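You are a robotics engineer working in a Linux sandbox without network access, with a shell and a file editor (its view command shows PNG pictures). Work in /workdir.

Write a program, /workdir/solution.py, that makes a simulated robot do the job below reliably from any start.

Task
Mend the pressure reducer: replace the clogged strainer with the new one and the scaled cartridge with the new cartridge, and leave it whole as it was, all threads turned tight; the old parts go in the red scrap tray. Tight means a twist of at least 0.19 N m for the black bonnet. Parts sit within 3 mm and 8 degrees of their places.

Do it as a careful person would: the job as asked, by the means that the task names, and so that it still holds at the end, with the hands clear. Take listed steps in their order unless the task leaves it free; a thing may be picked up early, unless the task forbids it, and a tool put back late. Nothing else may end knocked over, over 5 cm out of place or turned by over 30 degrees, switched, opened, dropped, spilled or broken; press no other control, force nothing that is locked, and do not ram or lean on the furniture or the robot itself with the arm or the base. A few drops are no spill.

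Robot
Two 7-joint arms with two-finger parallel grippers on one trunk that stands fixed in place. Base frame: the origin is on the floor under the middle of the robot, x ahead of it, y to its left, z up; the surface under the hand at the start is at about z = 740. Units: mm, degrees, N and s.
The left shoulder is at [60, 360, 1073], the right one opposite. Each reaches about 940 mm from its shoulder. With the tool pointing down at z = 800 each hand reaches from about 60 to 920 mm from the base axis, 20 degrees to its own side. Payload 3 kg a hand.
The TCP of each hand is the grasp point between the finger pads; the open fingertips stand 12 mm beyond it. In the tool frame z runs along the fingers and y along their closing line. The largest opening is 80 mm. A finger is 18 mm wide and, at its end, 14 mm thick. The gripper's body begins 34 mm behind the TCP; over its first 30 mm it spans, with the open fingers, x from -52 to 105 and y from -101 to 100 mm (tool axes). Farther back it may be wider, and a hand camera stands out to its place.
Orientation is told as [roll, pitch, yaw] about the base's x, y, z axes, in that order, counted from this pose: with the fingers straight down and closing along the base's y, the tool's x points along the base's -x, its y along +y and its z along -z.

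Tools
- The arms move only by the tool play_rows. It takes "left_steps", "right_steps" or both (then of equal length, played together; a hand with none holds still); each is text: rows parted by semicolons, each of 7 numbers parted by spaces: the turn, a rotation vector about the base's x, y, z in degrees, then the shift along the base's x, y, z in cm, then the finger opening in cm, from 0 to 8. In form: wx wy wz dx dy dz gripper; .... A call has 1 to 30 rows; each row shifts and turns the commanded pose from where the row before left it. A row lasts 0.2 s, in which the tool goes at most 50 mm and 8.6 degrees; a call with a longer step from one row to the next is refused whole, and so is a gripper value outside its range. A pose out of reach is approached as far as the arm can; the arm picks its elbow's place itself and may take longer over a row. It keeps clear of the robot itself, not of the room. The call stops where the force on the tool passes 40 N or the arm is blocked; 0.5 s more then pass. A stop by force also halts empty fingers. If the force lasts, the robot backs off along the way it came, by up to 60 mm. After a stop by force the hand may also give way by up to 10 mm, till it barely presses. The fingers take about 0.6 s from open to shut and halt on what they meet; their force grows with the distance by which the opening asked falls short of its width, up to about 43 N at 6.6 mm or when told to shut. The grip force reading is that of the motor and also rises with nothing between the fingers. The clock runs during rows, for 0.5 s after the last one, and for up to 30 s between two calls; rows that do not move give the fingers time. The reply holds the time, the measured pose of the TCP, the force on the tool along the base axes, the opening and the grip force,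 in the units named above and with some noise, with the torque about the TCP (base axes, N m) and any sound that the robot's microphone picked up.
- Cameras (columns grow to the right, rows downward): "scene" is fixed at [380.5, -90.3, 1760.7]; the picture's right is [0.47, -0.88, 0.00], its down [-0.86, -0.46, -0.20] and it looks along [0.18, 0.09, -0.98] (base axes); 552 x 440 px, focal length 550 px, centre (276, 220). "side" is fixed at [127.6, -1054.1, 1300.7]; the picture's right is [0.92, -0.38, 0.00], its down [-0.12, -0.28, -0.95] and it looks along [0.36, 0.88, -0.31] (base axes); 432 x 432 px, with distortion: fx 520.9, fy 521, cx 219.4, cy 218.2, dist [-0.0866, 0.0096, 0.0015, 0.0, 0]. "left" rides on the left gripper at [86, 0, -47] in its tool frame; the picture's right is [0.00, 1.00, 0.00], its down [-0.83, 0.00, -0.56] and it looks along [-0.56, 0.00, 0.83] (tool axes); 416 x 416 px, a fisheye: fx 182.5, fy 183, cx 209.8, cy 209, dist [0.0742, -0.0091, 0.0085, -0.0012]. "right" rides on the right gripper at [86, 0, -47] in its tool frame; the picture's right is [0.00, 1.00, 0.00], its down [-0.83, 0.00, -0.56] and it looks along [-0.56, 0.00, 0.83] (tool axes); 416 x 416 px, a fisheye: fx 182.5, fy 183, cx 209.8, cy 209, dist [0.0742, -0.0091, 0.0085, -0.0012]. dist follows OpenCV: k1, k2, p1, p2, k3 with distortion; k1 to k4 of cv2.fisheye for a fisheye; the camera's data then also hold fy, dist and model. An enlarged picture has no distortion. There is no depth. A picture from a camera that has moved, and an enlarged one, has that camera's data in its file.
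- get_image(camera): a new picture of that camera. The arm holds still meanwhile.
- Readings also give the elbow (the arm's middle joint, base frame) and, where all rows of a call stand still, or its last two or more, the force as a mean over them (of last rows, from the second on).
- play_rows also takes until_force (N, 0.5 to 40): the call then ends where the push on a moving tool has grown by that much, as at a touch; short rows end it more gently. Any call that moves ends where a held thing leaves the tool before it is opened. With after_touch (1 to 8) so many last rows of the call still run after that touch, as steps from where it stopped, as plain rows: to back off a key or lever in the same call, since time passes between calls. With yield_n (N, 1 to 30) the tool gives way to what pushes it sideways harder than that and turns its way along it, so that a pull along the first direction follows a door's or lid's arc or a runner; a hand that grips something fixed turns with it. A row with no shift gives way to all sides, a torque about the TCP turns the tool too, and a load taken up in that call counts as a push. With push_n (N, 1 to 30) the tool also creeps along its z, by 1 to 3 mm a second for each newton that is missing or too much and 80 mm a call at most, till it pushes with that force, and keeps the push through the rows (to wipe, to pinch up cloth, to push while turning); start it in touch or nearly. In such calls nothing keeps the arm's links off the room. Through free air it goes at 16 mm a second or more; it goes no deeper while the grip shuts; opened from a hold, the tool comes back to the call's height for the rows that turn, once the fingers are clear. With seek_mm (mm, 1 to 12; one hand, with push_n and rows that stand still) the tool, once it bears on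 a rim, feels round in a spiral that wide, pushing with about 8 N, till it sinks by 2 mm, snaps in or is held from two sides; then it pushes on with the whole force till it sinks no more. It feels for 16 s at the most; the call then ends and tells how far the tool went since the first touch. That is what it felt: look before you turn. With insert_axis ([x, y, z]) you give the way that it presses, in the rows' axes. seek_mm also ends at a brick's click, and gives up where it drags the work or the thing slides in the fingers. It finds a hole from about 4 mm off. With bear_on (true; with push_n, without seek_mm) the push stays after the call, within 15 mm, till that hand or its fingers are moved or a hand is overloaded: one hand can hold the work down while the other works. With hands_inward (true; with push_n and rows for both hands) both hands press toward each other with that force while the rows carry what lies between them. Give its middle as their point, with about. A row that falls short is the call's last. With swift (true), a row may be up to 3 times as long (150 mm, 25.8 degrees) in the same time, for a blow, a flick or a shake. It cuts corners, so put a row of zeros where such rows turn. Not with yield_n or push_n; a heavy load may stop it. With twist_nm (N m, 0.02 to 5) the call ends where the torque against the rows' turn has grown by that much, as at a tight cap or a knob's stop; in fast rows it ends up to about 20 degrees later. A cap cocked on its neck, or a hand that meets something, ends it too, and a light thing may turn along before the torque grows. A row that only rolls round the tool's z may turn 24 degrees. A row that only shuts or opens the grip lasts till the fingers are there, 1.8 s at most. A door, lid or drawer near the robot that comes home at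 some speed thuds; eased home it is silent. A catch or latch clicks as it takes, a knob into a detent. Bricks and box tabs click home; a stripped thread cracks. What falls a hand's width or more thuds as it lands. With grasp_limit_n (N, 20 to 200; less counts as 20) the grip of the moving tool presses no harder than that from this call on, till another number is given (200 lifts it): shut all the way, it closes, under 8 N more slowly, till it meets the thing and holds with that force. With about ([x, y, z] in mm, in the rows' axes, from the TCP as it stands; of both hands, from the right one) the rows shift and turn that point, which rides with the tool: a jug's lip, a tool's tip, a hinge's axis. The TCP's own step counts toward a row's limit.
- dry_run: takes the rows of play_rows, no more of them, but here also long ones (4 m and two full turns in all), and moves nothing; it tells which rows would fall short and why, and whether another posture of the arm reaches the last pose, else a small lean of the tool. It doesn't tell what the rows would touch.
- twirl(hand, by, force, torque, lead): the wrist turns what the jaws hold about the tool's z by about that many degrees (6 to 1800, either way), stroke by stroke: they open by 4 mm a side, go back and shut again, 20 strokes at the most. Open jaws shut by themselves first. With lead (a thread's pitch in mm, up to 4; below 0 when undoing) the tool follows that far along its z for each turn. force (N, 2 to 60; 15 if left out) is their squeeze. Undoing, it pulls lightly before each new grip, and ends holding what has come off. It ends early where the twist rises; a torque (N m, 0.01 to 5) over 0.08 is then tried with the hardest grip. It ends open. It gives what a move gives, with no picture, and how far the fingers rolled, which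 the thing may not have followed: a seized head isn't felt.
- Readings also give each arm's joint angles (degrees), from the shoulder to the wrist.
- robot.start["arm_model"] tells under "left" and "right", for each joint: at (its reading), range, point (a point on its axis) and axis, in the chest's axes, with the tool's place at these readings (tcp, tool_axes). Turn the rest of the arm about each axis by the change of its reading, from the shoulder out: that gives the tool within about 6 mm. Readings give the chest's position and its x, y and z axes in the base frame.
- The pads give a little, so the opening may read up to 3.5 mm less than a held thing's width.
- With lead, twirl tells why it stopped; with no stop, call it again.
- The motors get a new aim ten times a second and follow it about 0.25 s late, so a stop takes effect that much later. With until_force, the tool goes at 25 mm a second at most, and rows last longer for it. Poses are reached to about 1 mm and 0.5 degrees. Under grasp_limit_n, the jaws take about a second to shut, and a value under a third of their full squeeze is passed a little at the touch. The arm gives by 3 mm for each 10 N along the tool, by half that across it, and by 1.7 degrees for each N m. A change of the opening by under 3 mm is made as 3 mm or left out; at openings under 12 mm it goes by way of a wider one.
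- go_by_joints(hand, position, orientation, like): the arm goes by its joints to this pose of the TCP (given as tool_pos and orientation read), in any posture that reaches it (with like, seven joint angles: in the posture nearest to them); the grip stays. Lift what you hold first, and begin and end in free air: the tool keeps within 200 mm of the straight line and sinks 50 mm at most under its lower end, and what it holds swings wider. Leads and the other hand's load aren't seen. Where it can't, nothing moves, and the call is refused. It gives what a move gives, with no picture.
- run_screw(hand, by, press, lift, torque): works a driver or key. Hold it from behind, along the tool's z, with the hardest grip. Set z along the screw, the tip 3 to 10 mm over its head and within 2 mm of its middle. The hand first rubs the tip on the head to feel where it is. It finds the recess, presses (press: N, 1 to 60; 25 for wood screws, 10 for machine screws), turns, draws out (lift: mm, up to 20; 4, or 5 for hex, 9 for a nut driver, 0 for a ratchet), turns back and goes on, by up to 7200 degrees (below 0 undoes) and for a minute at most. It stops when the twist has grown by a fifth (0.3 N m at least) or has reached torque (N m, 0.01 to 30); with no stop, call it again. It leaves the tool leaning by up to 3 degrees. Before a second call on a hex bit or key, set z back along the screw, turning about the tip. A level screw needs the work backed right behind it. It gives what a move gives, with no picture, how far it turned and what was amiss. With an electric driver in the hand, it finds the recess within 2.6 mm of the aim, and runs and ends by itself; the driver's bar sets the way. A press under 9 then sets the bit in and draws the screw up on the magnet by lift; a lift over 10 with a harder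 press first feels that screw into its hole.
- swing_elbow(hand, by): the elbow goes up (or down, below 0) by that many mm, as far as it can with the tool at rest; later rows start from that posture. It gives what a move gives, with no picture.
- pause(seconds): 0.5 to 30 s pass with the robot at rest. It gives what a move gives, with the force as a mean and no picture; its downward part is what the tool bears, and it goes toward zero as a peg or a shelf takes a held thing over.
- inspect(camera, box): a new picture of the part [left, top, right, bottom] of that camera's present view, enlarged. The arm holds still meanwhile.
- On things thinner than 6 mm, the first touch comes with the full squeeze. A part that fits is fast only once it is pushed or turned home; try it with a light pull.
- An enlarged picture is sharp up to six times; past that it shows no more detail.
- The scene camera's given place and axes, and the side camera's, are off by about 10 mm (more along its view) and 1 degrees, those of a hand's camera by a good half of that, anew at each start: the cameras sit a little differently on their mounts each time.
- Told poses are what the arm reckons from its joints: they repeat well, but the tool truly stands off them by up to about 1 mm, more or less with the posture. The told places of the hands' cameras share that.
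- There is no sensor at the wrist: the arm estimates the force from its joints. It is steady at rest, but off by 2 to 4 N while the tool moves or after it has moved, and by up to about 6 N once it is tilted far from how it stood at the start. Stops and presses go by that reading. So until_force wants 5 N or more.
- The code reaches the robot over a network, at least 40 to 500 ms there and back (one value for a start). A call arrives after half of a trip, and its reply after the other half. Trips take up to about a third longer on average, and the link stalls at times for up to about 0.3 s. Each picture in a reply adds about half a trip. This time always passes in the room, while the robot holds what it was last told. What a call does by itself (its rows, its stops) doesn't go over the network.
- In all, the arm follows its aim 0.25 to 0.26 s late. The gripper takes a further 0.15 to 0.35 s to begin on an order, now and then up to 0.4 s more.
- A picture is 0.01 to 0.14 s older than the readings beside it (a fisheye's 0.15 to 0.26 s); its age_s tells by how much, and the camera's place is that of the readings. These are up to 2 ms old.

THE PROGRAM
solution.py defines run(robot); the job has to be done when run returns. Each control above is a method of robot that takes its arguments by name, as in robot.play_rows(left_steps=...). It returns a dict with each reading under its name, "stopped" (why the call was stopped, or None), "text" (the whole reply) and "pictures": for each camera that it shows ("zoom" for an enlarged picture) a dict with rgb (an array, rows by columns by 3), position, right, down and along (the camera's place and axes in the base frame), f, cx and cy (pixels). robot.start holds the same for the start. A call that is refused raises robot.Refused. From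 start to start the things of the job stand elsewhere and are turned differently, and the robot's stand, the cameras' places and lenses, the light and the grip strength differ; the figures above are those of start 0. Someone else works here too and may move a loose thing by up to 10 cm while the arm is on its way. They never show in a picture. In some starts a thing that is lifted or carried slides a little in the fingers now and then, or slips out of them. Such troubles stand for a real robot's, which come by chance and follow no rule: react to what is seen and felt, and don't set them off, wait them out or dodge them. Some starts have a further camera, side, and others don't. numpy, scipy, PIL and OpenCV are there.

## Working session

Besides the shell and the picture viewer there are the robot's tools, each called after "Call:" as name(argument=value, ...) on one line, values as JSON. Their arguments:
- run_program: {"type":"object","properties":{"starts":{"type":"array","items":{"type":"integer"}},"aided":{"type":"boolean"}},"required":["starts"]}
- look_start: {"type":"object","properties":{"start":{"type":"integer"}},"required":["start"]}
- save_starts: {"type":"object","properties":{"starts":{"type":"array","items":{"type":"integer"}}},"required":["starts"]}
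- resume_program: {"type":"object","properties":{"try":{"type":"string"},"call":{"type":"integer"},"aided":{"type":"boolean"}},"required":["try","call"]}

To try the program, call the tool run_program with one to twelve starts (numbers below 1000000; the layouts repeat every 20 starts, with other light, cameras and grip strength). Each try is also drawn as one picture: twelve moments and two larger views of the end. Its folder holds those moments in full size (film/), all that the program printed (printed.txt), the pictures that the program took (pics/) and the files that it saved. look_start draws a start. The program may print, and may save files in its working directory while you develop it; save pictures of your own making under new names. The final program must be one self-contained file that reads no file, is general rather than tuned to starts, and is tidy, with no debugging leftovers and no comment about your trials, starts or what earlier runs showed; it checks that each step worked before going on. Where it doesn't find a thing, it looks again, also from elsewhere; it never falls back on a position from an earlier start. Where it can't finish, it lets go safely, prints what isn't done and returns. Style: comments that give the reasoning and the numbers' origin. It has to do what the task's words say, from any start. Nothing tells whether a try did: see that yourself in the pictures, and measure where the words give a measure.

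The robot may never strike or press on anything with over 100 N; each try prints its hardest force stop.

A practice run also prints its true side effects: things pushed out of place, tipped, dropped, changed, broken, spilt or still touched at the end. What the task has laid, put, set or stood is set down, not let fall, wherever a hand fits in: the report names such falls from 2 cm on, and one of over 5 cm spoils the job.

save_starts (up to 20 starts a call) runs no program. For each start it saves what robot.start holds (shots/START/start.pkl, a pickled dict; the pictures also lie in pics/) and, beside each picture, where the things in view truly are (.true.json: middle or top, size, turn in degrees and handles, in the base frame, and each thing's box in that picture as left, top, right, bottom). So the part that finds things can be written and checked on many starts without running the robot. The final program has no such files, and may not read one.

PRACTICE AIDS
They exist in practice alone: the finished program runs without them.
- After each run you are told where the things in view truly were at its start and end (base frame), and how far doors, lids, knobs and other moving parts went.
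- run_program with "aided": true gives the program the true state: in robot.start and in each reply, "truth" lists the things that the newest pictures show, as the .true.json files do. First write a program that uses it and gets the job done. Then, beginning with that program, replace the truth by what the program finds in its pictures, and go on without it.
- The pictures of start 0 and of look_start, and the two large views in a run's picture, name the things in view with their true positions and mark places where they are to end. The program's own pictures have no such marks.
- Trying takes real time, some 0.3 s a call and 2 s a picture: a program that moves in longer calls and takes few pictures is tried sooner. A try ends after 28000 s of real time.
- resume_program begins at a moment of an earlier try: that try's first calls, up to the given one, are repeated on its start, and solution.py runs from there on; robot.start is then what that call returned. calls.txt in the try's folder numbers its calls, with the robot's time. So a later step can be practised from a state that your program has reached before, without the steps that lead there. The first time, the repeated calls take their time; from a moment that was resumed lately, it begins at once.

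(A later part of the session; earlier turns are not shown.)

```bash
cd /workdir; sed -n 420,800p dev/src/p2.py
```

```text
    def zoom(self, body):
        """An enlarged view, 110 mm wide or more: finer detail than that isn't in the outlines."""
        arm, old = self.arm, self.arm.last_wide   # the camera rides on the hand, so an older view can aim it
        centre = old.hand.pos + (body.centre - arm.pos) @ arm.rot @ old.hand.rot.T
        size, half = old.rgb.shape[0], max(55, body.solid.height / 2 + 20)
        side = int(np.clip(2 * old.picture['f'] * math.atan(half / math.dist(centre, old.eye)), size / 6, size * 0.6))
        left, top = (int(at) for at in np.clip(old.project(centre) - side / 2, 0, size - side))
        reply = self.robot.inspect(camera=arm.side, box=[left, top, left + side, top + side])
        return self.view(reply['pictures']['zoom'])

    def look_from(self, pos, angles):
        """Takes the hand there, or higher if something is in the way. False if that is out of reach."""
        shape = self.shape(self.arm.opening) @ attitude(angles).T
        pos = pos + UP * max(0, self.room().rise(pos + shape)[-1] + 15, self.free_height() - pos[2])
        if reached := self.arm.reaches(pos, angles, 0):
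            self.travel(pos, angles)
        return reached

    def views(self, near):
        """Wide views: from where the hand is, from over that point, and from one vantage after another."""
        yield self.wide()
        for pos in (np.array([near[0] + 40, near[1], self.bench.level + 190]), *(self.bench.centre + VANTAGES)):
            self.take_arm_for(pos)
            if self.look_from(pos, [0, 0, 0]):
                yield self.wide()

    def measure(self, name, span=(8, 8, 4), tilt=3):
        """Corrects the place of a thing from a close look. False if it doesn't show there."""
        guess = self.things[name]
        if guess.upright:
            guess = Body.about(guess.solid, guess.centre, UP)
        body, score = fit(self.zoom(guess), guess, self.others(name), np.diag(span), tilt)
        if score > SURE:
            self.things[name] = body
        return score > SURE

    def measure_held(self):
        """Corrects how the part sits in the fingers. It can slide along the pads, but not across them."""
        guess, arm = self.carried(), self.arm
        view = self.zoom(guess)
        for span, tilt in (((7, 2, 8), 3), ((12, 2, 14), 10)):
            body, score = fit(view, guess, self.others(self.held), arm.rot @ np.diag(span), tilt)
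            if score > SURE:
                self.in_hand = body.carried(arm.rot.T, -arm.pos @ arm.rot)
                break
        return self.carried()

    def lose(self, name):
        self.lost[name] = self.things.pop(name)

    def glance(self):
        """Before the hand goes down: someone may have moved a loose part that stands near."""
        view = self.wide()
        for name, body in self.loose().items():
            if name in self.doubted or self.in_tray(body) or np.linalg.norm((body.centre - self.arm.pos)[:2]) > 160:
                continue
            others = self.others(name)
            shows = view.sees(body.skin(23), [body, *others]).mean() > 0.2   # nearly half of its near side
            if shows and (view.likeness(body, others) or 0) < 0.2 and not self.measure(name):
                self.doubted.add(name)
                self.lose(name)
                raise Trouble(f'the {name} may have been moved')

    def possible(self, name, body):
        """What stands in the valve shows many rims that could pass for a part, but none gets below its seat."""
        return not self.in_valve(body, 25) or body.skin(23)[:, 2].min() > self.seated(name).foot[2] - 5

    def confirm(self, name, body):
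        """From far off, a corner of the leaflet or a fitting can look like a part. So it is looked at
        from close by: from other sides if something is in front, and leaning back if it is far out."""
        self.lost[name] = body
        self.take_arm_for(body.centre)
        arm = self.arm
        bearing = math.degrees(math.atan2(*arm.offset(body.centre)[::-1]))
        for angles in ([0, 0, 0], [0, -30, bearing], [0, 0, 90 * arm.mirror], [0, 0, 180 * arm.mirror]):
            if self.look_from(body.centre - 100 * attitude(angles)[:, 2], angles):
                seen, score = identify(self.zoom(body), body, self.others(name))
                if score > SURE + 0.1 and self.possible(name, seen):
                    self.things[name] = seen.reversed() if name in REVERSIBLE and seen.tilt > 90 else seen
                    del self.lost[name]
                    return True
        return False

    def recheck(self, name):
        """Looks whether the part is still where it was left. If not, it counts as lost."""
        body = self.things.pop(name)
        self.confirm(name, body)

    def leads(self, name, view, ground, untried):
        """Yields guesses at a lost part: where it was, back in its seat, and on the points of ground.

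        Shadows, the steel and the tool case can suit its colours better than it does itself. So each zone gives
        its two likeliest places, and then two that no view has tried yet. The first zone reaches a good way
        past the 100 mm by which someone may move a part; then come the rest of the mat and what is beside it.
        """
        part, last = PARTS[name], self.lost[name]
        near = np.linalg.norm((ground - last.centre)[:, :2], axis=1) < 130
        on_mat = self.bench.mat[self.bench.cell(ground)]
        yield from (last, self.seated(name, 4))
        yield from standing(view, part, ground[on_mat], self.others(name))
        for zone, again in itertools.product((near, ~near & on_mat, ~near & ~on_mat), (True, False)):
            for guess in suggestions(view, part, ground[zone & (untried | again)], FEW_AXES, 2):
                untried &= np.linalg.norm((ground - guess.centre)[:, :2], axis=1) > part.solid.radius
                yield guess

    def find(self, name, region):
        """Looks for a lost part wherever it could rest in that region, from one place after another."""
        part, bench, last = PARTS[name], self.bench, self.lost[name]
        ground = bench.ground.copy()
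        ground[..., 2] = bench.room([], clutter=0).grown[..., 0]
        ground = ground[region & (ground[..., 2] < bench.level + 10)]
        for body in self.loose().values():
            ground = ground[np.linalg.norm((ground - body.centre)[:, :2], axis=1) > body.solid.radius]
        if part.key == 'red':   # a corner of the tray would pass for it
            ground = ground[within(ground, *bench.tray, TRAY_HALF) < -8]
        untried, refuted = np.ones(len(ground), bool), []
        for view in self.views(last.centre):
            others, found = self.others(name), []
            for guess in self.leads(name, view, ground, untried):
                fresh = all(math.dist(guess.centre, body.centre) > 8 for body, _ in found + refuted)
                if fresh and (view.likeness(guess, others) or 0) > 0.1:
                    found.append(identify(self.zoom(guess), guess, others))
                    if found[-1][1] > SURE + 0.2:
                        break
            # A doubtful one is only followed up if it is the best in this view.
            for rank, (body, score) in enumerate(sorted(found, key=lambda result: -result[1])):
                fresh = all(math.dist(body.centre, other.centre) > 8 for other, _ in refuted)
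                placed = region[bench.cell(body.centre)] and self.possible(name, body)
                if fresh and placed and score > SURE - 0.1 * (rank == 0):
                    if self.confirm(name, body):
                        return True
                    self.lost[name] = last
                    refuted.append((body, score))
        return False

    def find_lost(self):
        while self.lost:
            name, last = next(iter(self.lost.items()))
            if not self.find(name, self.bench.top & ~ndimage.binary_dilation(self.bench.clutter, disc(2))):
                if name == self.fallen or not (self.in_valve(last) or self.in_tray(last)):
                    raise GiveUp(f'the {name} is nowhere to be seen')
                self.things[name] = self.lost.pop(name)   # it has gone nowhere else, so it is hidden there
            if name == self.fallen:
                # In its fall it may have knocked the top part off the valve.
                self.fallen = None
                stack = [other for other in self.things if other in PARTS and other not in self.loose()]
                if stack and name not in stack:
                    self.recheck(max(stack, key=lambda other: self.things[other].skin(61)[:, 2].max()))

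    def find_tray(self):
        bench = self.bench
        for view in self.views(bench.tray.centre if bench.tray else bench.centre):
            if tray := fit_tray(view, bench.ground, self.others('tray')):
                bench.tray = tray
                return
        raise GiveUp('the scrap tray is nowhere to be seen')

    def find_bonnet(self):
        """From 340 mm up, above all that stands on the bench, over the middle and then to the sides."""
        arm, part = self.arm, PARTS['bonnet']
        ground = lattice(np.arange(300, 850, 4), np.arange(-500, 500, 4), [NOMINAL_BENCH + part.seat])
        for x, y in ((620, -30), (560, 130), (560, -200), (700, -100)):
            arm.go([x, y * arm.mirror, NOMINAL_BENCH + 340], [0, 0, 0], step=35)
            wide = self.wide()
            for guess in suggestions(wide, part, ground, [UP], 3) if arm.mat is not None else []:
                view = self.zoom(guess)
                body, score = fit(view, guess, [], frame(unit(guess.centre - view.eye)) @ np.diag([14, 14, 40]), 1)
                if score > SURE:
                    return view, body
        raise GiveUp('the pressure reducer is nowhere to be seen')

    def find_valve(self):
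        """Gives the point of the bench under the valve. Seeing the bonnet from many sides tells that,
        and how the camera truly sits."""
        arm, (view, bonnet) = self.arm, self.find_bonnet()
        sightings = [(view, bonnet.centre)]
        # Turns tell the camera's place across the tool, leans along it. The last number is the distance.
        for roll, yaw, away in ((0, 0, 190), (0, -50, 130), (30, 0, 130), (-30, 0, 130), (0, 0, 85),
                                (0, 60, 110), (0, 120, 110), (0, 180, 110)):
            angles = arm.mirror * np.array([roll, 0, yaw])
            with contextlib.suppress(OutOfReach):
                arm.go(bonnet.centre - away * attitude(angles)[:, 2], angles)
            view = self.zoom(bonnet)
            seen, score = fit(view, bonnet, [], np.diag([12, 12, 12]), 1)
            if score > SURE:
                sightings.append((view, seen.centre))
                arm.mount, centre = calibrate(sightings)
                bonnet = Body.about(BONNET, centre, UP)
        if len(sightings) < 7:
            raise Trouble('the camera could not be calibrated')
        arm.go([*arm.aim[:2], NOMINAL_BENCH + 300], [0, 0, 0])
        return bonnet.foot - UP * PARTS['bonnet'].seat

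    def choose(self, poses, room, shape, pitches=()):
        """The best pose that is clear and in reach, at those other pitches too, or None.
        A short turn of the wrist counts a little."""
        now = self.arm.aim_angles[2]
        poses = [Pose(pos, angles, cost + 0.02 * abs(angles[2] - now) + 0.01 * abs(angles[2]))
                 for pos, angles, cost in poses]
        for _, pose in itertools.islice(ranked(poses, room, shape), 60):
            (roll, pitch, yaw), height = pose.angles, max(pose.pos[2] + 60, self.free_height())
            if all(self.arm.reaches(pose.pos, [roll, each, yaw], height) for each in (pitch, *pitches)):
                return pose
        return None

    def feel_bench(self):
        """The camera tells heights to 2 mm, and the fingertips have no more than that to spare. So they
        touch the mat. Gives its level."""
        arm, bench = self.arm, self.bench
        arm.opening = 20
        poses = [Pose(spot + 22 * UP, np.array([0, 0, yaw]), cost)   # the fingertips start 10 mm over the mat
                 for spot, cost in bench.spots([arm]) for yaw in (0, 90)]
        if pose := self.choose(poses, self.room(), hand_shape(arm.opening) + 8 * UP):
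            self.travel(pose.pos + UP * max(PARTS[name].solid.height for name in NEW), pose.angles)
            self.glance()
            if arm.go(pose.pos, step=4, until_force=8):
                raise Trouble('the hand met something on the way down')
            touched = arm.go(pose.pos - 16 * UP, step=1, until_force=6)
            arm.go(arm.pos - 3 * UP, step=1)   # the stop lets the hand ease off; this presses with 9 N at most
            level = arm.pos[2] - 12
            arm.go(pose.pos)
            if touched and abs(level - bench.level) < 4.5:
                return level
        return bench.level   # something was under the fingers, so the camera's word has to do

    def survey(self):
        """Maps the bench. Nothing is taken apart unless all that the job needs is at hand."""
        left, right, centres, views = self.left, self.right, {}, []
        self.bench, self.things, self.lost = None, {}, {}
        self.arm.rise(NOMINAL_BENCH + 300)
        for self.arm, other in ((left, right), (right, left)):
            other.go(other.rest, [0, 0, 0], step=35)
            centres[self.arm] = centre = self.find_valve()
        for vantage in reversed(VANTAGES[:4]):
            right.go(centre + vantage, step=30)
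            views.append(self.wide())
        self.bench = bench = Bench(centre, views)
        self.things = {name: self.seated(name) for name in PARTS if name not in NEW}
        self.things['valve'] = Body(VALVE, centre + UP * VALVE_FOOT)
        self.things['pipes'] = Body.about(PIPES, centre + UP * PIPES_HEIGHT, direction(90, bench.pipe_heading))
        self.find_tray()
        bench.clutter &= within(bench.ground, *bench.tray, TRAY_HALF) < -14
        for name in NEW:
            self.lost[name] = Body(PARTS[name].solid, centre)
            if not self.find(name, bench.top):
                raise GiveUp(f'the {name} is nowhere to be seen')
            bench.explain(self.things[name])
        self.take_arm_for(centre)
        # All heights, and both cameras, are corrected by what the fingers feel.
        level = self.feel_bench()
        for arm, seen in centres.items():
            arm.mount[:3] += UP * (level - seen[2]) @ arm.last_wide.told
        rise = UP * (level - bench.level)
        bench.centre, bench.ground = centre + rise, bench.ground + rise
        bench.tray = Tray(bench.tray.centre + rise, bench.tray.heading)
        self.things = {name: body.carried(np.eye(3), rise) for name, body in self.things.items()}


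# -------------------------------------------------------------------------------------------- job

# The steps in the leaflet's order.
TAKE_OFF = [('take off', name) for name in ('bonnet', 'spring plate', 'spring', 'slip ring')]
SCRAP = [('scrap', name) for name in OLD]
REBUILD = [('fit', name) for name in (*NEW, 'slip ring', 'spring', 'spring plate', 'bonnet')] + [('tighten', 'bonnet')]


class Job(Scene):
    """Plans the grasps and the places for the parts, and works through the steps."""

    def __init__(self, robot):
        super().__init__(robot)
        self.emptied, self.tight = False, False
        self.fit_grip = False   # whether the right hand took the held part upright, by its hold
        self.spurned = []       # points of the mat where a part was set down and didn't stand
        self.pushes = 0         # how often in a row a part has had to be pushed

    # Planning

    def room_for(self, body, without=None):
        """The room without the body itself, and without the valve if it stands in that."""
        stacked = body.upright and self.in_valve(body)
        return self.bench.room([other for other in self.things.values() if other is not body and other is not without
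                                and not (stacked and self.in_valve(other))])

    def placings(self, point, tilt=0):
        """Poses that set the held part on that point, as near to that tilt as the bench lets the gripper
        lean. A lean under 2 degrees is mere noise."""
        lean, floor = lean_of(self.in_hand.axis), self.bench.level - point[2]
        fingers, options = hand_shape(0)[len(GRIPPER):], []
        for pitch in np.linspace(lean if abs(lean) > 2 else 0, -math.copysign(50, lean), 120):
            rot = attitude([0, pitch, 0])
            body = self.in_hand.carried(rot, 0)
            rise = max(body.solid.rest(body.axis) - body.centre[2], floor + 0.2 - (fingers @ rot[2]).min())
            if rise + (GRIPPER @ rot[2]).min() > floor + 2:
                options.append((abs(body.tilt - tilt), pitch, [-body.foot[0], -body.foot[1], rise]))
        _, pitch, offset = min(options)
        return [Pose(point + turn([0, 0, yaw]) @ offset, np.array([0, pitch, yaw])) for yaw in self.arm.mirror * YAWS]

    def setting_shape(self):
        """The hand as it lets go, with its part; all 1 mm up, since the part is meant to touch."""
        return self.shape(opening_for(self.held)) - UP

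    def elbow_room(self, extra):
        """How well the hand gets at all the loose parts and into the tray, with extra bodies standing about."""
        scrapped = {name: Body(PARTS[name].solid, end) for name, end in zip(OLD, self.bench.tray_ends())}
        wanted = {**scrapped, **self.loose(), **extra}
        bodies, total = {*self.things.values(), *wanted.values()}, 0
        for name, body in wanted.items():
            best = next(ranked(grasps(name, body), self.bench.room(bodies - {body}), fingers_for(name)), None)
            total += min(best[0], AMPLE) if best else -100
        return total

    def held_at(self, pose):
        return self.in_hand.carried(attitude(pose.angles), pose.pos)

    def left_at(self, pose):
        """The held part, let go in that pose. If it leans by over 15 degrees it may fall back."""
        body = self.held_at(pose)
        return body.toppled() if body.tilt > 15 else body

    def demands(self, tilt):
        """Yields what a parking place should allow for, as the hand's points and its further pitches.

        A part that ends up lying is taken again with the hand leaning towards its top, so there should
        be room for that as well. Where there is none, room for letting go has to do.
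        """
        shape, fingers = self.setting_shape(), fingers_for(self.held)
        first = self.placings(self.bench.centre, tilt)[len(YAWS) // 2]
        if (body := self.left_at(first)).tilt > 15:
            alike = [pose for pose in grasps(self.held, body, self.arm.mirror)
                     if abs(pose.angles[2] - first.angles[2]) < 45]
            bare = Room(self.bench.centre, np.zeros((1, 1), np.float32))
            for _, again in itertools.islice(ranked(alike, bare, fingers), 1):
                points = (again.pos - first.pos + fingers @ attitude(again.angles).T) @ attitude(first.angles)
                yield np.vstack([shape, points]), [again.angles[1]]
        yield shape, []

    def parking_place(self, tilt, shape, pitches):
        """A point of the mat, and a pose for it, that leave the hand room at this part and the others; or None."""
        bench, solid = self.bench, self.in_hand.solid
        room, ample = self.room(), self.elbow_room({}) + AMPLE - 0.1
        ways = [(pose.pos - bench.centre, pose.angles, self.left_at(pose).centre - bench.centre)
                for pose in self.placings(bench.centre, tilt)]
        fallen = [body.centre for body in self.loose().values() if not body.upright and not self.in_tray(body)]
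        places, rated = [], []
        for spot, cost in bench.spots([self.arm, self.right]):
            cost += sum(0.2 * max(0, SWEEP - math.dist(spot, centre)) for centre in fallen)
            cost += 5 * sum(math.dist(spot, other) < 40 for other in self.spurned)
            poses = [Pose(spot + pos, angles, cost) for pos, angles, end in ways
                     if bench.inland[bench.cell(spot + end)] > MARGIN - Room.CELL]
            if room.clearance(Body(solid, spot + UP).skin(61)) > 8:
                places += [(merit, spot, poses) for merit, _ in itertools.islice(ranked(poses, room, shape), 1)]
        for _, spot, poses in sorted(places, key=lambda place: -place[0])[:100]:
            left = self.elbow_room({self.held: Body(solid, spot)})
            rated.append((left, spot, poses))
            if left >= ample and (pose := self.choose(poses, room, shape, pitches)):
                return spot, pose
        for _, spot, poses in sorted(rated, key=lambda place: -place[0])[:10]:
            if pose := self.choose(poses, room, shape, pitches):
                return spot, pose
        return None

    def route(self, goal):
        """The corners of the way on which the held part, should it slip, is least likely to be lost.

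        On the bare mat it would mostly stay on its feet, the more so from low down. On anything else it
        would topple and roll away. In front of the valve that is towards the bench's edge, so the way
        counts fivefold there. A corner costs as much as 80 mm of the safest way.
        """
        arm, bench = self.arm, self.bench
        under = cv2.dilate(self.room().grown[..., 4], disc(int(self.in_hand.solid.radius // Room.CELL))) - bench.level
        stops = np.array([goal.pos, arm.aim, *(spot for spot, _ in bench.spots([arm]) if under[bench.cell(spot)] < 1)])
        legs = np.linspace(stops[:, None, :2], stops[:, :2], 40)
        heights = under[bench.cell(legs)]
        risks = (0.05 + heights.max(0) / 300 + (heights > 1)) * np.where(legs[..., 0] < bench.centre[0], 5, 1)
        costs = risks.mean(0) * np.linalg.norm(legs[-1] - legs[0], axis=-1) + 4
        _, onward = csgraph.dijkstra(costs, indices=0, return_predecessors=True)
        at, corners = 1, []
        while at := onward[at]:
            corners.append(Pose(stops[at], goal.angles))
```

```bash
cd /workdir; sed -n 800,1139p dev/src/p2.py
```

```text
            corners.append(Pose(stops[at], goal.angles))
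        levels = [self.headroom(*leg) for leg in itertools.pairwise([Pose(arm.aim, arm.aim_angles), *corners, goal])]
        points = [np.array([*corner.pos[:2], min(both)]) for corner, both in zip(corners, itertools.pairwise(levels))]
        return points if all(arm.reaches(point, goal.angles, max(levels)) for point in points) else []

    # Handling

    def hover(self, body, pos):
        """Over a grasp, with the fingertips 13 mm above the part and the camera far enough to see it whole."""
        return pos + UP * max(45, body.skin(61)[:, 2].max() + 25 - pos[2])

    def grasp(self, name, without=None):
        """The best pose to take the part in, as things stand or with that other body gone."""
        body = self.things[name]
        return self.choose(grasps(name, body, self.arm.mirror), self.room_for(body, without), fingers_for(name))

    def shove(self, name):
        """Moves the part with the shut fingers; it has to be found anew then. False if there is no way."""
        arm, body = self.arm, self.things[name]
        arm.opening = 0
        ways = shoves(name, body, self.room_for(body), self.room(), self.bench.edge, arm.mirror)
        for pose, shift, press in itertools.islice(ways, 60):
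            if arm.reaches(pose.pos, pose.angles, self.free_height()):
                self.travel(self.hover(body, pose.pos) if press else pose.pos, pose.angles)
                self.lose(name)
                if press and arm.go(pose.pos - 2 * UP, step=1.5, until_force=5):
                    arm.go(arm.pos - 2 * UP, step=1)   # some 6 N
                arm.go(arm.aim + shift, step=3, until_force=20)
                arm.go(arm.pos - 3 * unit(shift) + 3 * UP)
                return True
        return False

    def plan_pick(self, name):
        """What to take, and how. If the hand has no room at the part, a loose one in the way goes first,
        or the part is pushed into the open. Where two pushes don't help, the nearest neighbour is cleared away."""
        pushes, self.pushes = self.pushes, 0
        if pose := self.grasp(name):
            return name, pose
        centre = self.things[name].centre
        near = sorted((math.dist(body.centre, centre), other) for other, body in self.loose().items() if other != name)
        movable = [(other, pose) for away, other in near if away < SWEEP and (pose := self.grasp(other))]
        for other, pose in movable:
            if self.grasp(name, self.things[other]):
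                return other, pose
        if (pushes < 2 or not movable) and self.shove(name):
            self.pushes = pushes + 1
            raise Trouble(f'the {name} had to be pushed into the open')
        if not movable:
            raise GiveUp(f'there is no room for the hand at the {name}')
        return movable[0]

    def pick(self, name):
        """Takes the part, or one that is in its way, after a last look from right over it."""
        self.take_arm_for(self.things[name].centre)
        name, pose = self.plan_pick(name)
        arm, body = self.arm, self.things[name]
        arm.opening = opening_for(name)
        self.travel(self.hover(body, pose.pos), pose.angles)
        self.glance()
        if not self.measure(name, tilt=3 if body.upright else 6):
            self.lose(name)
            raise Trouble('it is not where it was')
        body = self.things[name]
        alike = [other for other in grasps(name, body, arm.mirror) if np.linalg.norm(other.angles - pose.angles) < 8]
        if not (pose := next(ranked(alike, self.room_for(body), fingers_for(name)), [0, None])[1]):
            raise Trouble('it needs another grasp')
        arm.go([*pose.pos[:2], arm.aim[2]], pose.angles)
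        if arm.go(pose.pos, step=4, until_force=8):
            if arm.pos[2] > pose.pos[2] + 2.5:
                self.lose(name)
                raise Trouble('the fingers met something')
            arm.go(arm.pos + 1.2 * UP, pose.angles)
        x, y, z = ((body.skin(1) - pose.pos) @ attitude(pose.angles)).T
        self.width = 2 * abs(y[(abs(x) < 9) & (abs(z - PAD) < 9)]).max(initial=0)
        arm.grip(0)
        self.held, self.fit_grip = name, self.things.pop(name).upright and arm is self.right
        self.in_hand = body.carried(arm.rot.T, -arm.pos @ arm.rot)
        if name in REVERSIBLE and self.in_hand.axis[2] > 0:
            self.in_hand = self.in_hand.reversed()
        if not self.gripping():
            raise Trouble('the fingers missed it')

    def bring_over(self, pose):
        """Carries the held part over that pose, and clear of all that is under it there."""
        over = max(0, self.room().rise(self.held_at(pose).skin(23))[1])
        goal = Pose(pose.pos + UP * (over + SLIDE), pose.angles)
        for point in self.route(goal):
            self.travel(point, goal.angles)
            self.glance()
        self.travel(goal.pos, goal.angles)

    def lower(self, point, tilt=0):
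        """Lowers the held part onto that point until it touches. Gives how far short it ended."""
        arm = self.arm
        self.measure_held()
        pos, angles, _ = min(self.placings(point, tilt), key=lambda pose: abs(pose.angles[2] - arm.aim_angles[2]))
        pos = pos + arm.aim - arm.pos
        arm.go([*pos[:2], arm.aim[2]], angles, step=4)
        # At 7.5 mm a second the stop comes within 2 mm, or 6 N, of the touch.
        arm.go(pos - 1.5 * UP, step=1.5, until_force=6)
        return self.height_over(point)

    def height_over(self, point):
        body = self.measure_held()
        return body.centre[2] - body.solid.rest(body.axis) - point[2]

    def release(self):
        """Takes the load off, lets go, rises, and looks how the part stands."""
        arm, name, body = self.arm, self.held, self.carried()
        arm.go([*arm.aim[:2], max(arm.aim[2], arm.pos[2]) + 0.4])
        arm.grip(opening_for(name))
        self.held, self.things[name] = None, Body(body.solid, body.foot) if body.tilt < TIPPING else body.toppled()
        arm.rise(self.hover(body, arm.aim)[2])
        if not self.measure(name, (7, 7, 7), 6):
            self.lose(name)

    def park(self):
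        """Stands the held part on the mat. If it is held too much askew for that, it is laid down."""
        name, best = self.held, self.held_at(self.placings(self.bench.centre)[0])
        tilt = best.toppled().tilt if best.tilt > TIPPING else 0
        for demand in self.demands(tilt):
            if place := self.parking_place(tilt, *demand):
                break
        else:
            raise Trouble(f'there is no room for the {name} on the mat')
        spot, pose = place
        self.bring_over(pose)
        self.glance()
        if self.lower(spot, tilt) > 6:
            self.bench.clutter |= np.linalg.norm(self.bench.ground - spot, axis=-1) < 15
            raise Trouble('it met something on the way down')
        self.release()
        if not self.is_done('take off', name):
            self.spurned.append(spot)

    def scrap(self):
        """Stands the held part in the tray, after a look whether that is still in its place."""
        bench = self.bench
        # If the other part lies in the way, this one is laid on top of it.
        for over, end in itertools.product((0, 20, 40), bench.tray_ends()):
            if pose := self.choose(self.placings(end + UP * over), self.room(), self.setting_shape()):
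                break
        else:
            raise GiveUp(f'there is no room for the {self.held} in the tray')
        self.bring_over(pose._replace(pos=pose.pos + UP * TRAY_HEIGHT))
        before = bench.tray_ends()
        self.find_tray()
        if max(min(math.dist(end, old) for old in before) for end in bench.tray_ends()) > 5:
            raise Trouble('the tray has been moved')
        self.glance()
        self.bring_over(pose)
        if self.lower(end) > over + 15:
            raise Trouble('it met something on the way down')
        self.release()

    def fit(self):
        """Sets the held part in its seat; the bonnet on its thread."""
        name, arm = self.held, self.arm
        part, target = PARTS[name], self.seated(name, THREAD_LENGTH * (name == 'bonnet'))
        if pose := self.choose(self.placings(target.foot), self.room_for(target), fingers_for(name)):
            self.bring_over(pose)
            # What guides it is seen from the same posture as the part, so the arm's own error drops out.
            self.measure(part.onto, (3, 3, 3), 1)
            guide = self.things[part.onto]
            seat = np.array([*(guide.foot + guide.axis * guide.solid.height)[:2], target.foot[2]])
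            short = self.lower(seat)
            if short > part.doubt:
                arm.play([[0] * 6] * 5, push_n=5, seek_mm=2.5, insert_axis=[0, 0, -1])
                short = self.height_over(seat)
            if short <= part.doubt:
                self.release()
                return
        print(f'{name}: it does not go home as it is held')
        self.park()

    def on_thread(self, body):
        highest = self.seated('bonnet', THREAD_LENGTH + PARTS['bonnet'].doubt)
        return self.in_valve(body) and body.tilt < 5 and body.foot[2] < highest.foot[2]

    def holds_on_thread(self):
        return self.held == 'bonnet' and self.on_thread(self.carried())

    def regrip(self, yaw, opening, **options):
        """Lets go of the bonnet, turns the hand back round it to that yaw, and closes to that opening."""
        arm = self.arm
        arm.grip(self.width + 12)
        arm.go(angles=[0, 0, arm.aim_angles[2]])
        arm.go(angles=[0, 0, yaw], swing=22)
        arm.grip(opening, **options)

    def unscrew(self):
        """Turns the bonnet out as far as its height asks for; a light pull then tells that it is free.
        One that has fallen back only rests on the thread and would jam if turned, so it is pulled first."""
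        arm = self.arm
        loose = self.seated('bonnet', THREAD_LENGTH).foot[2]
        for pulls in range(4):
            missing = max(loose - self.measure_held().foot[2], 0)
            goal = arm.aim[2] + (missing + 0.4 if pulls or missing > THREAD_LENGTH / 2 else 0)
            while arm.aim[2] < goal:
                self.regrip(YAWS[0], 0)
                arm.go(arm.aim + UP * THREAD_PITCH * np.ptp(YAWS) / 360, [0, 0, YAWS[-1]], swing=15)
            pos, angles = arm.aim, arm.aim_angles
            if not arm.go(pos + 10 * UP, step=2, until_force=10):
                return
            arm.go(pos, angles)
        raise GiveUp('the bonnet does not come off')

    def take_off(self):
        if self.holds_on_thread():
            self.unscrew()
        self.park()

    def feel_twist(self):
        """The twist that the bonnet bears. It is reckoned from the joints, so it counts from that of the
        open hand; and it sags each time the pads slip, so three readings in seven have to reach it."""
        arm, twists = self.arm, []
        self.regrip(96, self.width + 12)
        arm.go(angles=[0, 0, 90], swing=3)
        idle = arm.torque[2]
        arm.grip(0)
        for yaw in range(84, 47, -6):
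            arm.go(angles=[0, 0, yaw], swing=3)
            twists.append(arm.torque[2] - idle)
        return sorted(twists)[-3]

    def tighten(self):
        """Turns the bonnet home, in half turns: the thread takes seven, and as many again are allowed.

        Under a squeeze of 28 N the pads slip at 0.6 N m and so spare the thread. The twist reading strays
        by 0.3 N m, so it only counts once the bonnet is seen to be well down the thread and to sink no
        more: a half turn lowers a loose one by 1 mm, and the camera tells that to 0.2 mm. It then has
        to bear 0.25 N m, a third more than the task asks.
        """
        arm, home, before = self.arm, self.seated('bonnet').foot[2], math.inf
        hold = arm.aim[2] - self.carried().foot[2]
        for _ in range(14):
            self.regrip(140, 0, grasp_limit_n=28)
            foot = self.measure_held().foot[2]
            if foot < home + THREAD_LENGTH / 2 and before - foot < 0.35 and (twist := self.feel_twist()) > 0.25:
                print(f'The bonnet sinks no more and bears a twist of {twist:.2f} N m.')
                self.tight = True
                self.release()
                return
            before = foot
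            arm.go([*arm.aim[:2], max(foot - THREAD_PITCH / 2, home) + hold], [0, 0, -40], swing=12)
        raise GiveUp('the bonnet does not turn tight')

    # The whole

    def is_done(self, verb, name):
        """Whether the part was last seen as that step leaves it."""
        body = self.things.get(name)
        if body is None:
            return False
        if verb == 'take off':
            return body.upright and not self.in_valve(body)
        if verb == 'scrap':
            return self.in_tray(body)
        if name == 'bonnet':
            return self.on_thread(body) and (self.tight or verb == 'fit')
        off = body.foot - self.seated(name).foot
        return abs(off[2]) < PARTS[name].doubt and np.linalg.norm(off[:2]) < 4 and body.tilt < 7

    def undone(self):
        steps = SCRAP + REBUILD if self.emptied else TAKE_OFF + SCRAP
        return [step for step in steps if not self.is_done(*step)] + ([] if self.emptied else REBUILD)

    def recover(self):
        """After a trouble: opens fingers that hold nothing or can't lift it, and rises."""
        arm = self.arm
        arm.read(self.robot.pause(seconds=2))
        if self.held and (not self.gripping() or self.holds_on_thread()):
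            self.lost[self.held], self.fallen, self.held = self.carried(), self.held, None
        if not self.held:
            arm.grip(min(80, max(arm.opening, arm.gap + 20)))
        arm.rise(arm.aim[2] + 30, step=8)

    def work_through(self, steps):
        """Works on the first step that isn't done, or has come undone, till all are; with 30 goes to spare."""
        doing = {'take off': self.take_off, 'scrap': self.scrap, 'fit': self.fit, 'tighten': self.tighten}
        troubled = False
        for _ in range(len(steps) + 31):
            try:
                if troubled:
                    troubled = False
                    self.recover()
                self.arm.unwind()
                self.find_lost()
                verb, name = next((step for step in steps if not self.is_done(*step)), (None, None))
                if verb is None:
                    return
                if not self.held:
                    self.pick(name)
                # A part that lay, or was only in the way, is first stood on the mat.
                doing[verb]() if self.held == name and self.fit_grip else self.park()
                self.doubted.clear()
            except Trouble as trouble:
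                print(f'Trouble: {trouble}')
                troubled = True
        raise GiveUp('it keeps going wrong')

    def mend(self):
        for _ in range(4):
            try:
                self.survey()
                break
            except Trouble as trouble:
                print(f'Trouble: {trouble}')
        else:
            raise GiveUp('the bench could not be mapped')
        self.work_through(TAKE_OFF + SCRAP)
        self.emptied = True
        self.work_through(REBUILD)
        for name in OLD:
            self.recheck(name)
        self.work_through(SCRAP)

    def withdraw(self):
        """Sets down what the hand still holds, on the mat or else right where it is, and lifts the hand clear."""
        arm, hitches = self.arm, (Trouble, GiveUp, self.robot.Refused)
        with contextlib.suppress(*hitches):
            if self.held and self.gripping() and not self.holds_on_thread():
                self.park()
        with contextlib.suppress(*hitches):
            if self.held and self.gripping():
                arm.go([*arm.aim[:2], self.bench.level + 12], step=2, until_force=6)
        with contextlib.suppress(*hitches):
            if self.held:
                arm.grip(80)
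            arm.rise(NOMINAL_BENCH + 300)


def run(robot):
    job = Job(robot)
    try:
        job.mend()
        print('Done.')
    except Exception as reason:   # whatever it was, the hand must not be left holding a part
        print(f'Stopped: {reason}. Not done:', ', '.join(f'{verb} the {name}' for verb, name in job.undone()))
    job.withdraw()
```

```bash
cd /workdir; grep -n "FORCED\|Trouble\|PICK\|END" runs/058_start2368/log.txt | cut -c1-160 | head -80; cat dev/src/x8.py
```

```text
36: 149.4 PICK BONNET r [ 455.  -213.3  759.8] [-0.1  0.2  0.1] 19.6
51: 274.0 PICK SPRING PLATE r [ 631.3 -148.9  866.8] [-0.1 -0.1 20. ] 61.2
60: 295.3 PRINT Trouble: the held thing left the tool
72: 324.4 PICK SPRING r [535.5 -85.8 952.3] [ 0.  -0.1 -0.1] 20.0
81: 357.0 PRINT Trouble: the held thing left the tool
91: 405.0 PICK SPRING r [535.  -85.8 918.9] [-0.1 -0.2  0.2] 20.0
104: 474.9 PICK SPRING r [ 481.3 -230.8  803.2] [  0.   15.3 185.1] 35.6
117: 523.8 PICK SLIP RING r [ 471.9 -196.4  815.2] [  0.  -30.4  50.2] 35.6
125: 555.6 PRINT Trouble: the held thing left the tool
135: 575.5 PICK OLD CARTRIDGE r [535.9 -85.1 916.8] [ 0.   0.1 -0.1] 20.0
150: 625.9 PICK OLD STRAINER r [469.9  91.3 846.9] [ 0.  -0.1  5. ] 50.2
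157: 650.2 PRINT Trouble: the held thing left the tool
165: 676.7 PICK OLD STRAINER l [735.1 103.1 867.5] [ 0.  -0.1 -0.3] 80.0
182: 739.0 PICK OLD STRAINER l [ 444.8 -242.2  823.2] [   0.    65.3 -140. ] 50.2
197: 824.2 PICK NEW STRAINER r [516.8  94.  833.8] [  0.1  -0.3 -10.3] 49.8
210: 869.9 PICK NEW CARTRIDGE r [535.  -84.9 874. ] [ 0.2  0.2 -9.9] 49.8
223: 915.8 PICK SLIP RING r [535.3 -84.8 890.3] [-0.2  0.1 65. ] 50.2
237: 960.4 PICK SPRING r [534.4 -84.2 891. ] [ -0.2  15.7 155. ] 50.0
250:1014.2 PICK SPRING PLATE r [533.6 -85.3 914.9] [ -0.1   0.1 185.1] 35.6
266:1052.8 PICK SPRING PLATE r [ 630.9 -150.   866.9] [-0.1  0.1 20.1] 61.2
282:1084.7 PICK SPRING PLATE r [ 631.2 -148.8  866.8] [ 0.2 -0.3 20.1] 61.2
299:1117.5 PICK SPRING PLATE r [ 630.4 -148.7  866.7] [ 0.  -0.1 19.7] 61.0
315:1149.6 PICK SPRING PLATE r [ 631.6 -148.5  866.7] [ 0.  -0.1 19.9] 61.0
331:1181.8 PICK SPRING PLATE r [ 631.1 -149.9  866.7] [ 0.  -0.1 20.4] 61.0
347:1214.0 PICK SPRING PLATE r [ 630.7 -149.8  866.4] [ 0.2  0.1 19.9] 61.0
363:1246.1 PICK SPRING PLATE r [ 630.5 -149.5  866.6] [-0.1 -0.2 19.9] 61.0
379:1278.3 PICK SPRING PLATE r [ 630.8 -149.6  867. ] [ 0.1  0.  20.3] 61.0
395:1309.8 PICK SPRING PLATE r [ 630.7 -150.2  866.5] [-0.1  0.1 19.8] 61.0
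411:1341.6 PICK SPRING PLATE r [ 631.7 -149.9  866.7] [-0.1  0.1 20.3] 61.0
427:1373.8 PICK SPRING PLATE r [ 631.  -149.7  866.8] [ 0.1  0.  20. ] 60.8
443:1406.1 PICK SPRING PLATE r [ 631.4 -149.7  866.5] [ 0.1  0.  20. ] 60.8
459:1437.7 PICK SPRING PLATE r [ 630.4 -149.5  866.5] [ 0.1  0.  20. ] 60.8
475:1469.5 PICK SPRING PLATE r [ 631.6 -149.8  866.4] [ 0.1  0.  20. ] 61.0
491:1501.2 PICK SPRING PLATE r [ 631.1 -149.5  866.4] [-0.3  0.2 19.9] 61.0
507:1533.6 PICK SPRING PLATE r [ 631.2 -149.   867. ] [ 0.1 -0.1 20. ] 61.0
523:1565.9 PICK SPRING PLATE r [ 630.8 -150.2  866.7] [-0.2  0.1 20. ] 61.0
540:1597.7 PICK SPRING PLATE r [ 631.6 -148.   867.3] [-0.2  0.2 20. ] 61.0
556:1629.7 PICK SPRING PLATE r [ 631.3 -149.2  866.6] [-0.1  0.  20. ] 61.0
572:1661.8 PICK SPRING PLATE r [ 631.  -149.7  867.1] [-0.1  0.  20. ] 61.0
588:1693.0 PICK SPRING PLATE r [ 630.4 -148.6  867.2] [-0.1 -0.1 20. ] 61.0
604:1724.5 PICK SPRING PLATE r [ 631.  -150.3  866.6] [ 0.1  0.1 20.1] 61.0
620:1756.6 PICK SPRING PLATE r [ 630.8 -149.6  866.4] [ 0.1  0.1 20.1] 60.8
636:1788.9 PICK SPRING PLATE r [ 631.1 -150.   866.8] [-0.1 -0.1 19.7] 61.0
652:1821.3 PICK SPRING PLATE r [ 632.1 -149.4  866.8] [-0.1 -0.2 20.1] 61.0
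668:1853.8 PICK SPRING PLATE r [ 631.1 -149.1  866.5] [ 0.1  0.1 19.8] 61.0
684:1884.5 PICK SPRING PLATE r [ 630.4 -149.3  866.6] [ 0.2  0.1 20.3] 60.8
700:1915.9 PICK SPRING PLATE r [ 631.3 -149.4  867.2] [-0.1 -0.1 19.9] 61.0
716:1947.4 PICK SPRING PLATE r [ 631.1 -149.8  866.6] [-0.1 -0.1 19.9] 60.8
732:1978.7 PICK SPRING PLATE r [ 630.9 -148.8  866.5] [ 0.2  0.1 20.4] 61.0
748:2009.8 PICK SPRING PLATE r [ 631.6 -149.7  866.7] [ 0.2  0.1 19.9] 61.0
764:2041.7 PICK SPRING PLATE r [ 630.8 -148.9  866.7] [-0.2 -0.2 19.9] 61.0
780:2073.7 PICK SPRING PLATE r [ 632.2 -149.5  866.4] [ 0.   0.1 20. ] 61.0
797:2109.3 END bonnet [631.0, -148.0, 791.0] 0
798:2109.3 END spring [535.0, -84.0, 852.0] 180
799:2109.3 END spring plate [590.0, -82.0, 751.0] 0
800:2109.3 END slip ring [536.0, -84.0, 833.0] 0
801:2109.3 END old cartridge [470.0, 92.0, 773.0] 0
802:2109.3 END old strainer [517.0, 94.0, 763.0] 0
803:2109.3 END new strainer [536.0, -85.0, 803.0] 0
804:2109.3 END new cartridge [536.0, -85.0, 818.0] 0

# lets held parts fall at a random point of a carry, behind the program's back, to practise the recovery
_Spy = Spy
_drop = dict(left=None, count=0)
def _plan(job, r, goal):
    pts = [job.arm.aim, *r, goal.pos]
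    flat = sum(math.dist(a[:2], b[:2]) for a, b in zip(pts, pts[1:]))
    rng = _drop['rng']
    rate = RATE * (2 if job.held in OLD + NEW else 1)
    _drop['left'] = rng.uniform(10, flat + 100) if flat > 30 and _drop['count'] < MOST and rng.random() < rate else None
_wrap(_Job, 'route', _plan)
_wrap(_Job, 'lower', before=lambda job, *a: _drop.update(left=None))
class Spy(_Spy):
    def __init__(s, robot):
        _Spy.__init__(s, robot)
        _drop['rng'] = np.random.default_rng(int(abs(robot.start['right_tool_pos'][0]) * 10) + int(robot.start['pictures']['scene']['rgb'].sum() % 1000) + SEED)
    def __getattr__(s, k):
        f = _Spy.__getattr__(s, k)
        if k != 'play_rows': return f
        def call(**kw):
            job = _state['job']; key = job.arm.side + '_steps'
            rows = [r.split() for r in kw[key].split(';')] if key in kw else []
            if not job.held: _drop['left'] = None
            if _drop['left'] is not None:
                for n, row in enumerate(rows):
                    _drop['left'] -= 10 * np.linalg.norm(np.array(row[3:6], float))
                    if _drop['left'] < 0:
                        _drop['left'] = None; _drop['count'] += 1
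                        f(**{key: '; '.join(' '.join(r) for r in rows[:n + 1])})
                        f(**{key: '0 0 0 0 0 0 %.2f' % min(8, job.width / 10 + 1.6)})
                        r = dict(f(**{key: '0 0 0 0 0 0 %s' % rows[0][6]}))
                        log('SLIP!', job.held, r[job.arm.side + '_tool_pos'])
                        r['stopped'] = 'the held thing left the tool'
                        return r
            return f(**kw)
        return call
SEED, RATE, MOST = 13, 0.25, 4
```

```bash
cd /workdir; sed -n 51,72p runs/058_start2368/log.txt | cut -c1-200; sed -n 237,268p runs/058_start2368/log.txt | cut -c1-200; ls runs/058_start2368/ runs/058_start2368/film
```

```text
 274.0 PICK SPRING PLATE r [ 631.3 -148.9  866.8] [-0.1 -0.1 20. ] 61.2
 274.0     chose [535.3 -85.3 890. ] [ 0  0 20] cost 0.2 clear 20
 279.0     fit #42 spring plate sc 0.67 foot [534.9 -85.4 864.9] tilt 0.3 shift [-0.5 -0.1 -0.3] err [-0.1 -0.4 -0.1] 0
 287.1   park spring plate r [534.6 -85.3 889.7] [-0.1 -0.1 20. ] 12.8
 287.1     chose [647.1  -5.1 765. ] [  0.   0. -10.] cost 6.72 clear 20
 287.1   spot tilt 0 [112.  80.   0.] [  0.   0. -10.] then [] cpu 0.45
 287.1   route spring plate [ -0.5  -0.1 149.6] [ 80.   0. 114.] [111.8  80.2  42.8] yaw 20.0 -10.0 edge -152.0 cpu 0.07
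 293.8      >> [592.5, -85.7, 915.1] [0.2, 0.0, -1.5] 29.8 [-1.2, -0.4, 0.6] ['heard: thud']
 295.3 SLIP! spring plate [592.5, -85.7, 915.0]
 295.3 PRINT Trouble: the held thing left the tool
 295.3 RECOVER SPRING PLATE r [592.5 -85.7 915. ] [ 0.2  0.1 -1.5] 0.0
 301.7 FIND SPRING PLATE r [592.2 -85.8 945.3] [ 0.2  0.  -1.5] 20.0
 301.7     idn #44 spring plate sc 0.26 foot [527.9 -87.1 870. ] tilt 0.3 shift [-7.4 -1.8  0.8] err [-62.1  -5.1 130. ] 0
 301.7     idn #45 spring plate sc 0.75 foot [591.3 -82.7 739.4] tilt 0.3 shift [ 0.7  0.1 -0.7] err [ 1.2 -0.7 -0.6] 0
 301.7   confirm r [592.2 -85.8 945.3] [ 0.2  0.  -1.5] 20.0
 312.4     idn #46 spring plate sc 0.0 foot [591.3 -82.7 739.4] tilt 0.3 shift [0. 0. 0.] err [ 1.2 -0.7 -0.6] 0
 318.2     idn #47 spring plate sc 0.68 foot [590.  -82.7 739.7] tilt 0.4 shift [-1.2 -0.   0.2] err [-0.  -0.7 -0.3] 0
 318.2   found True cpu 10.19
 318.2   recheck spring r [ 546.2 -105.3  903.1] [ -0.2 -30.   27.6] 20.0
 318.2   confirm r [ 546.2 -105.3  903.1] [ -0.2 -30.   27.6] 20.0
 324.4     idn #48 spring sc 0.7 foot [535.9 -85.4 830.7] tilt 0.3 shift [ 0.6  0.  -1.5] err [ 0.9 -0.3 -1.3] 0
 324.4 PICK SPRING r [535.5 -85.8 952.3] [ 0.  -0.1 -0.1] 20.0
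 960.4 PICK SPRING r [534.4 -84.2 891. ] [ -0.2  15.7 155. ] 50.0
 960.4     chose [ 471.6 -197.7  778.4] [  0   0 185] cost 2.48 clear 20
 967.0     fit #136 spring sc 0.75 foot [ 471.5 -197.5  738.8] tilt 0.3 shift [-0.1  0.2 -0.6] err [-0.5 -0.6 -1.2] 180
 977.0   fit spring r [ 471.5 -197.6  778.1] [  0.1  -0.1 184.9] 23.6
 977.0     chose [535.3 -85.5 871.5] [  0.   0. 185.] cost 1.85 clear 20
 977.0   route spring [ -63.9 -112.3   37.6] [ -48.  -128.    57.3] [  16.  -128.    84.4] [ -0.1  -0.2 164.3] yaw 185.0 185.0 edge -152.0 cpu 0.1
 995.6     fit #139 new cartridge sc 0.67 foot [535.5 -85.5 787.9] tilt 0.1 shift [-0.1 -0.3 -0.2] err [-0.5 -0.6 -0.6] 0
 995.6   lower spring r [535.6 -85.4 904.8] [ -0.1   0.1 185.2] 23.6
 995.6     fit #140 spring sc 0.76 foot [537.1 -85.8 866.7] tilt 0.3 shift [ 1.6 -0.5  1.2] err [ 1.2 -0.9 -0.3] 180
1006.5     fit #141 spring sc 0.75 foot [536.2 -85.1 831.7] tilt 0.0 shift [0.4 0.4 0.1] err [ 1.2 -1.1 -0.3] 180
1006.5   short by -0.49
1006.5   release spring r [534.2 -85.  869.7] [ -0.1   0.1 185.2] 23.6
1014.2     fit #142 spring sc 0.76 foot [535.2 -85.1 831.2] tilt 0.7 shift [-1.2 -0.2 -0.5] err [ 0.  -1.3 -0.8] 180
1014.2 PICK SPRING PLATE r [533.6 -85.3 914.9] [ -0.1   0.1 185.1] 35.6
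1014.2     chose [ 631.  -149.2  813.1] [ 0  0 20] cost 3.63 clear 20
1014.2     chose [516.8  94.2 787.5] [  0   0 185] cost 1.95 clear 20
1014.2   shove spring plate r [533.6 -85.3 914.9] [ -0.1   0.1 185.1] 35.6
1014.2   PLAN bonnet
1027.0     fit #144 bonnet sc 0.56 foot [ 631.5 -149.1  740.3] tilt 0.5 shift [-0.   0.   0.2] err [ 0.1 -0.1  0.3] 0
1036.2   park bonnet r [ 631.  -149.1  813.9] [-0.1  0.1 20.1] 35.2
1036.2     chose [ 630.7 -149.5  813.8] [ 0.  0. 20.] cost 0.49 clear 20
1036.2   spot tilt 0 [ 96. -64.   0.] [ 0.  0. 20.] then [] cpu 0.42
1036.2   route bonnet [ 95.6 -63.8  73.1] [ 95.4 -64.2  91.6] yaw 20.0 20.0 edge -152.0 cpu 0.04
1040.0   lower bonnet r [ 631.1 -149.4  831.8] [-0.1  0.1 20.1] 35.2
1040.0     fit #146 bonnet sc 0.56 foot [ 631.6 -149.3  757.7] tilt 0.4 shift [ 0.   0.1 -0.5] err [-0.8 -0.3 -0.3] 0
1047.1     fit #147 bonnet sc 0.56 foot [ 631.2 -150.   740. ] tilt 0.4 shift [-0.  -0.2  0.4] err [-0.2  0.  -0. ] 0
1047.1   short by -0.23
1047.1   release bonnet r [ 630.7 -149.9  813.7] [-0.1  0.1 20.1] 35.2
1052.8     fit #148 bonnet sc 0.57 foot [ 631.3 -150.   740.2] tilt 0.4 shift [-0.3 -0.1  0.2] err [-0.1 -0.   0.2] 0
1052.8 PICK SPRING PLATE r [ 630.9 -150.   866.9] [-0.1  0.1 20.1] 61.2
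1052.8     chose [ 630.7 -150.1  813.2] [ 0  0 20] cost 0.33 clear 20
1052.8     chose [516.8  94.2 787.5] [0 0 5] cost 0.45 clear 20
runs/058_start2368/:
bench.pkl
calls.txt
data.pkl
film
film.png
log.txt
pics
printed.txt
solution.py

runs/058_start2368/film:
00_0s.png
01_56s.png
02_109s.png
03_208s.png
04_324s.png
05_500s.png
06_725s.png
07_896s.png
08_1103s.png
09_1434s.png
10_1766s.png
11_2110s.png
```

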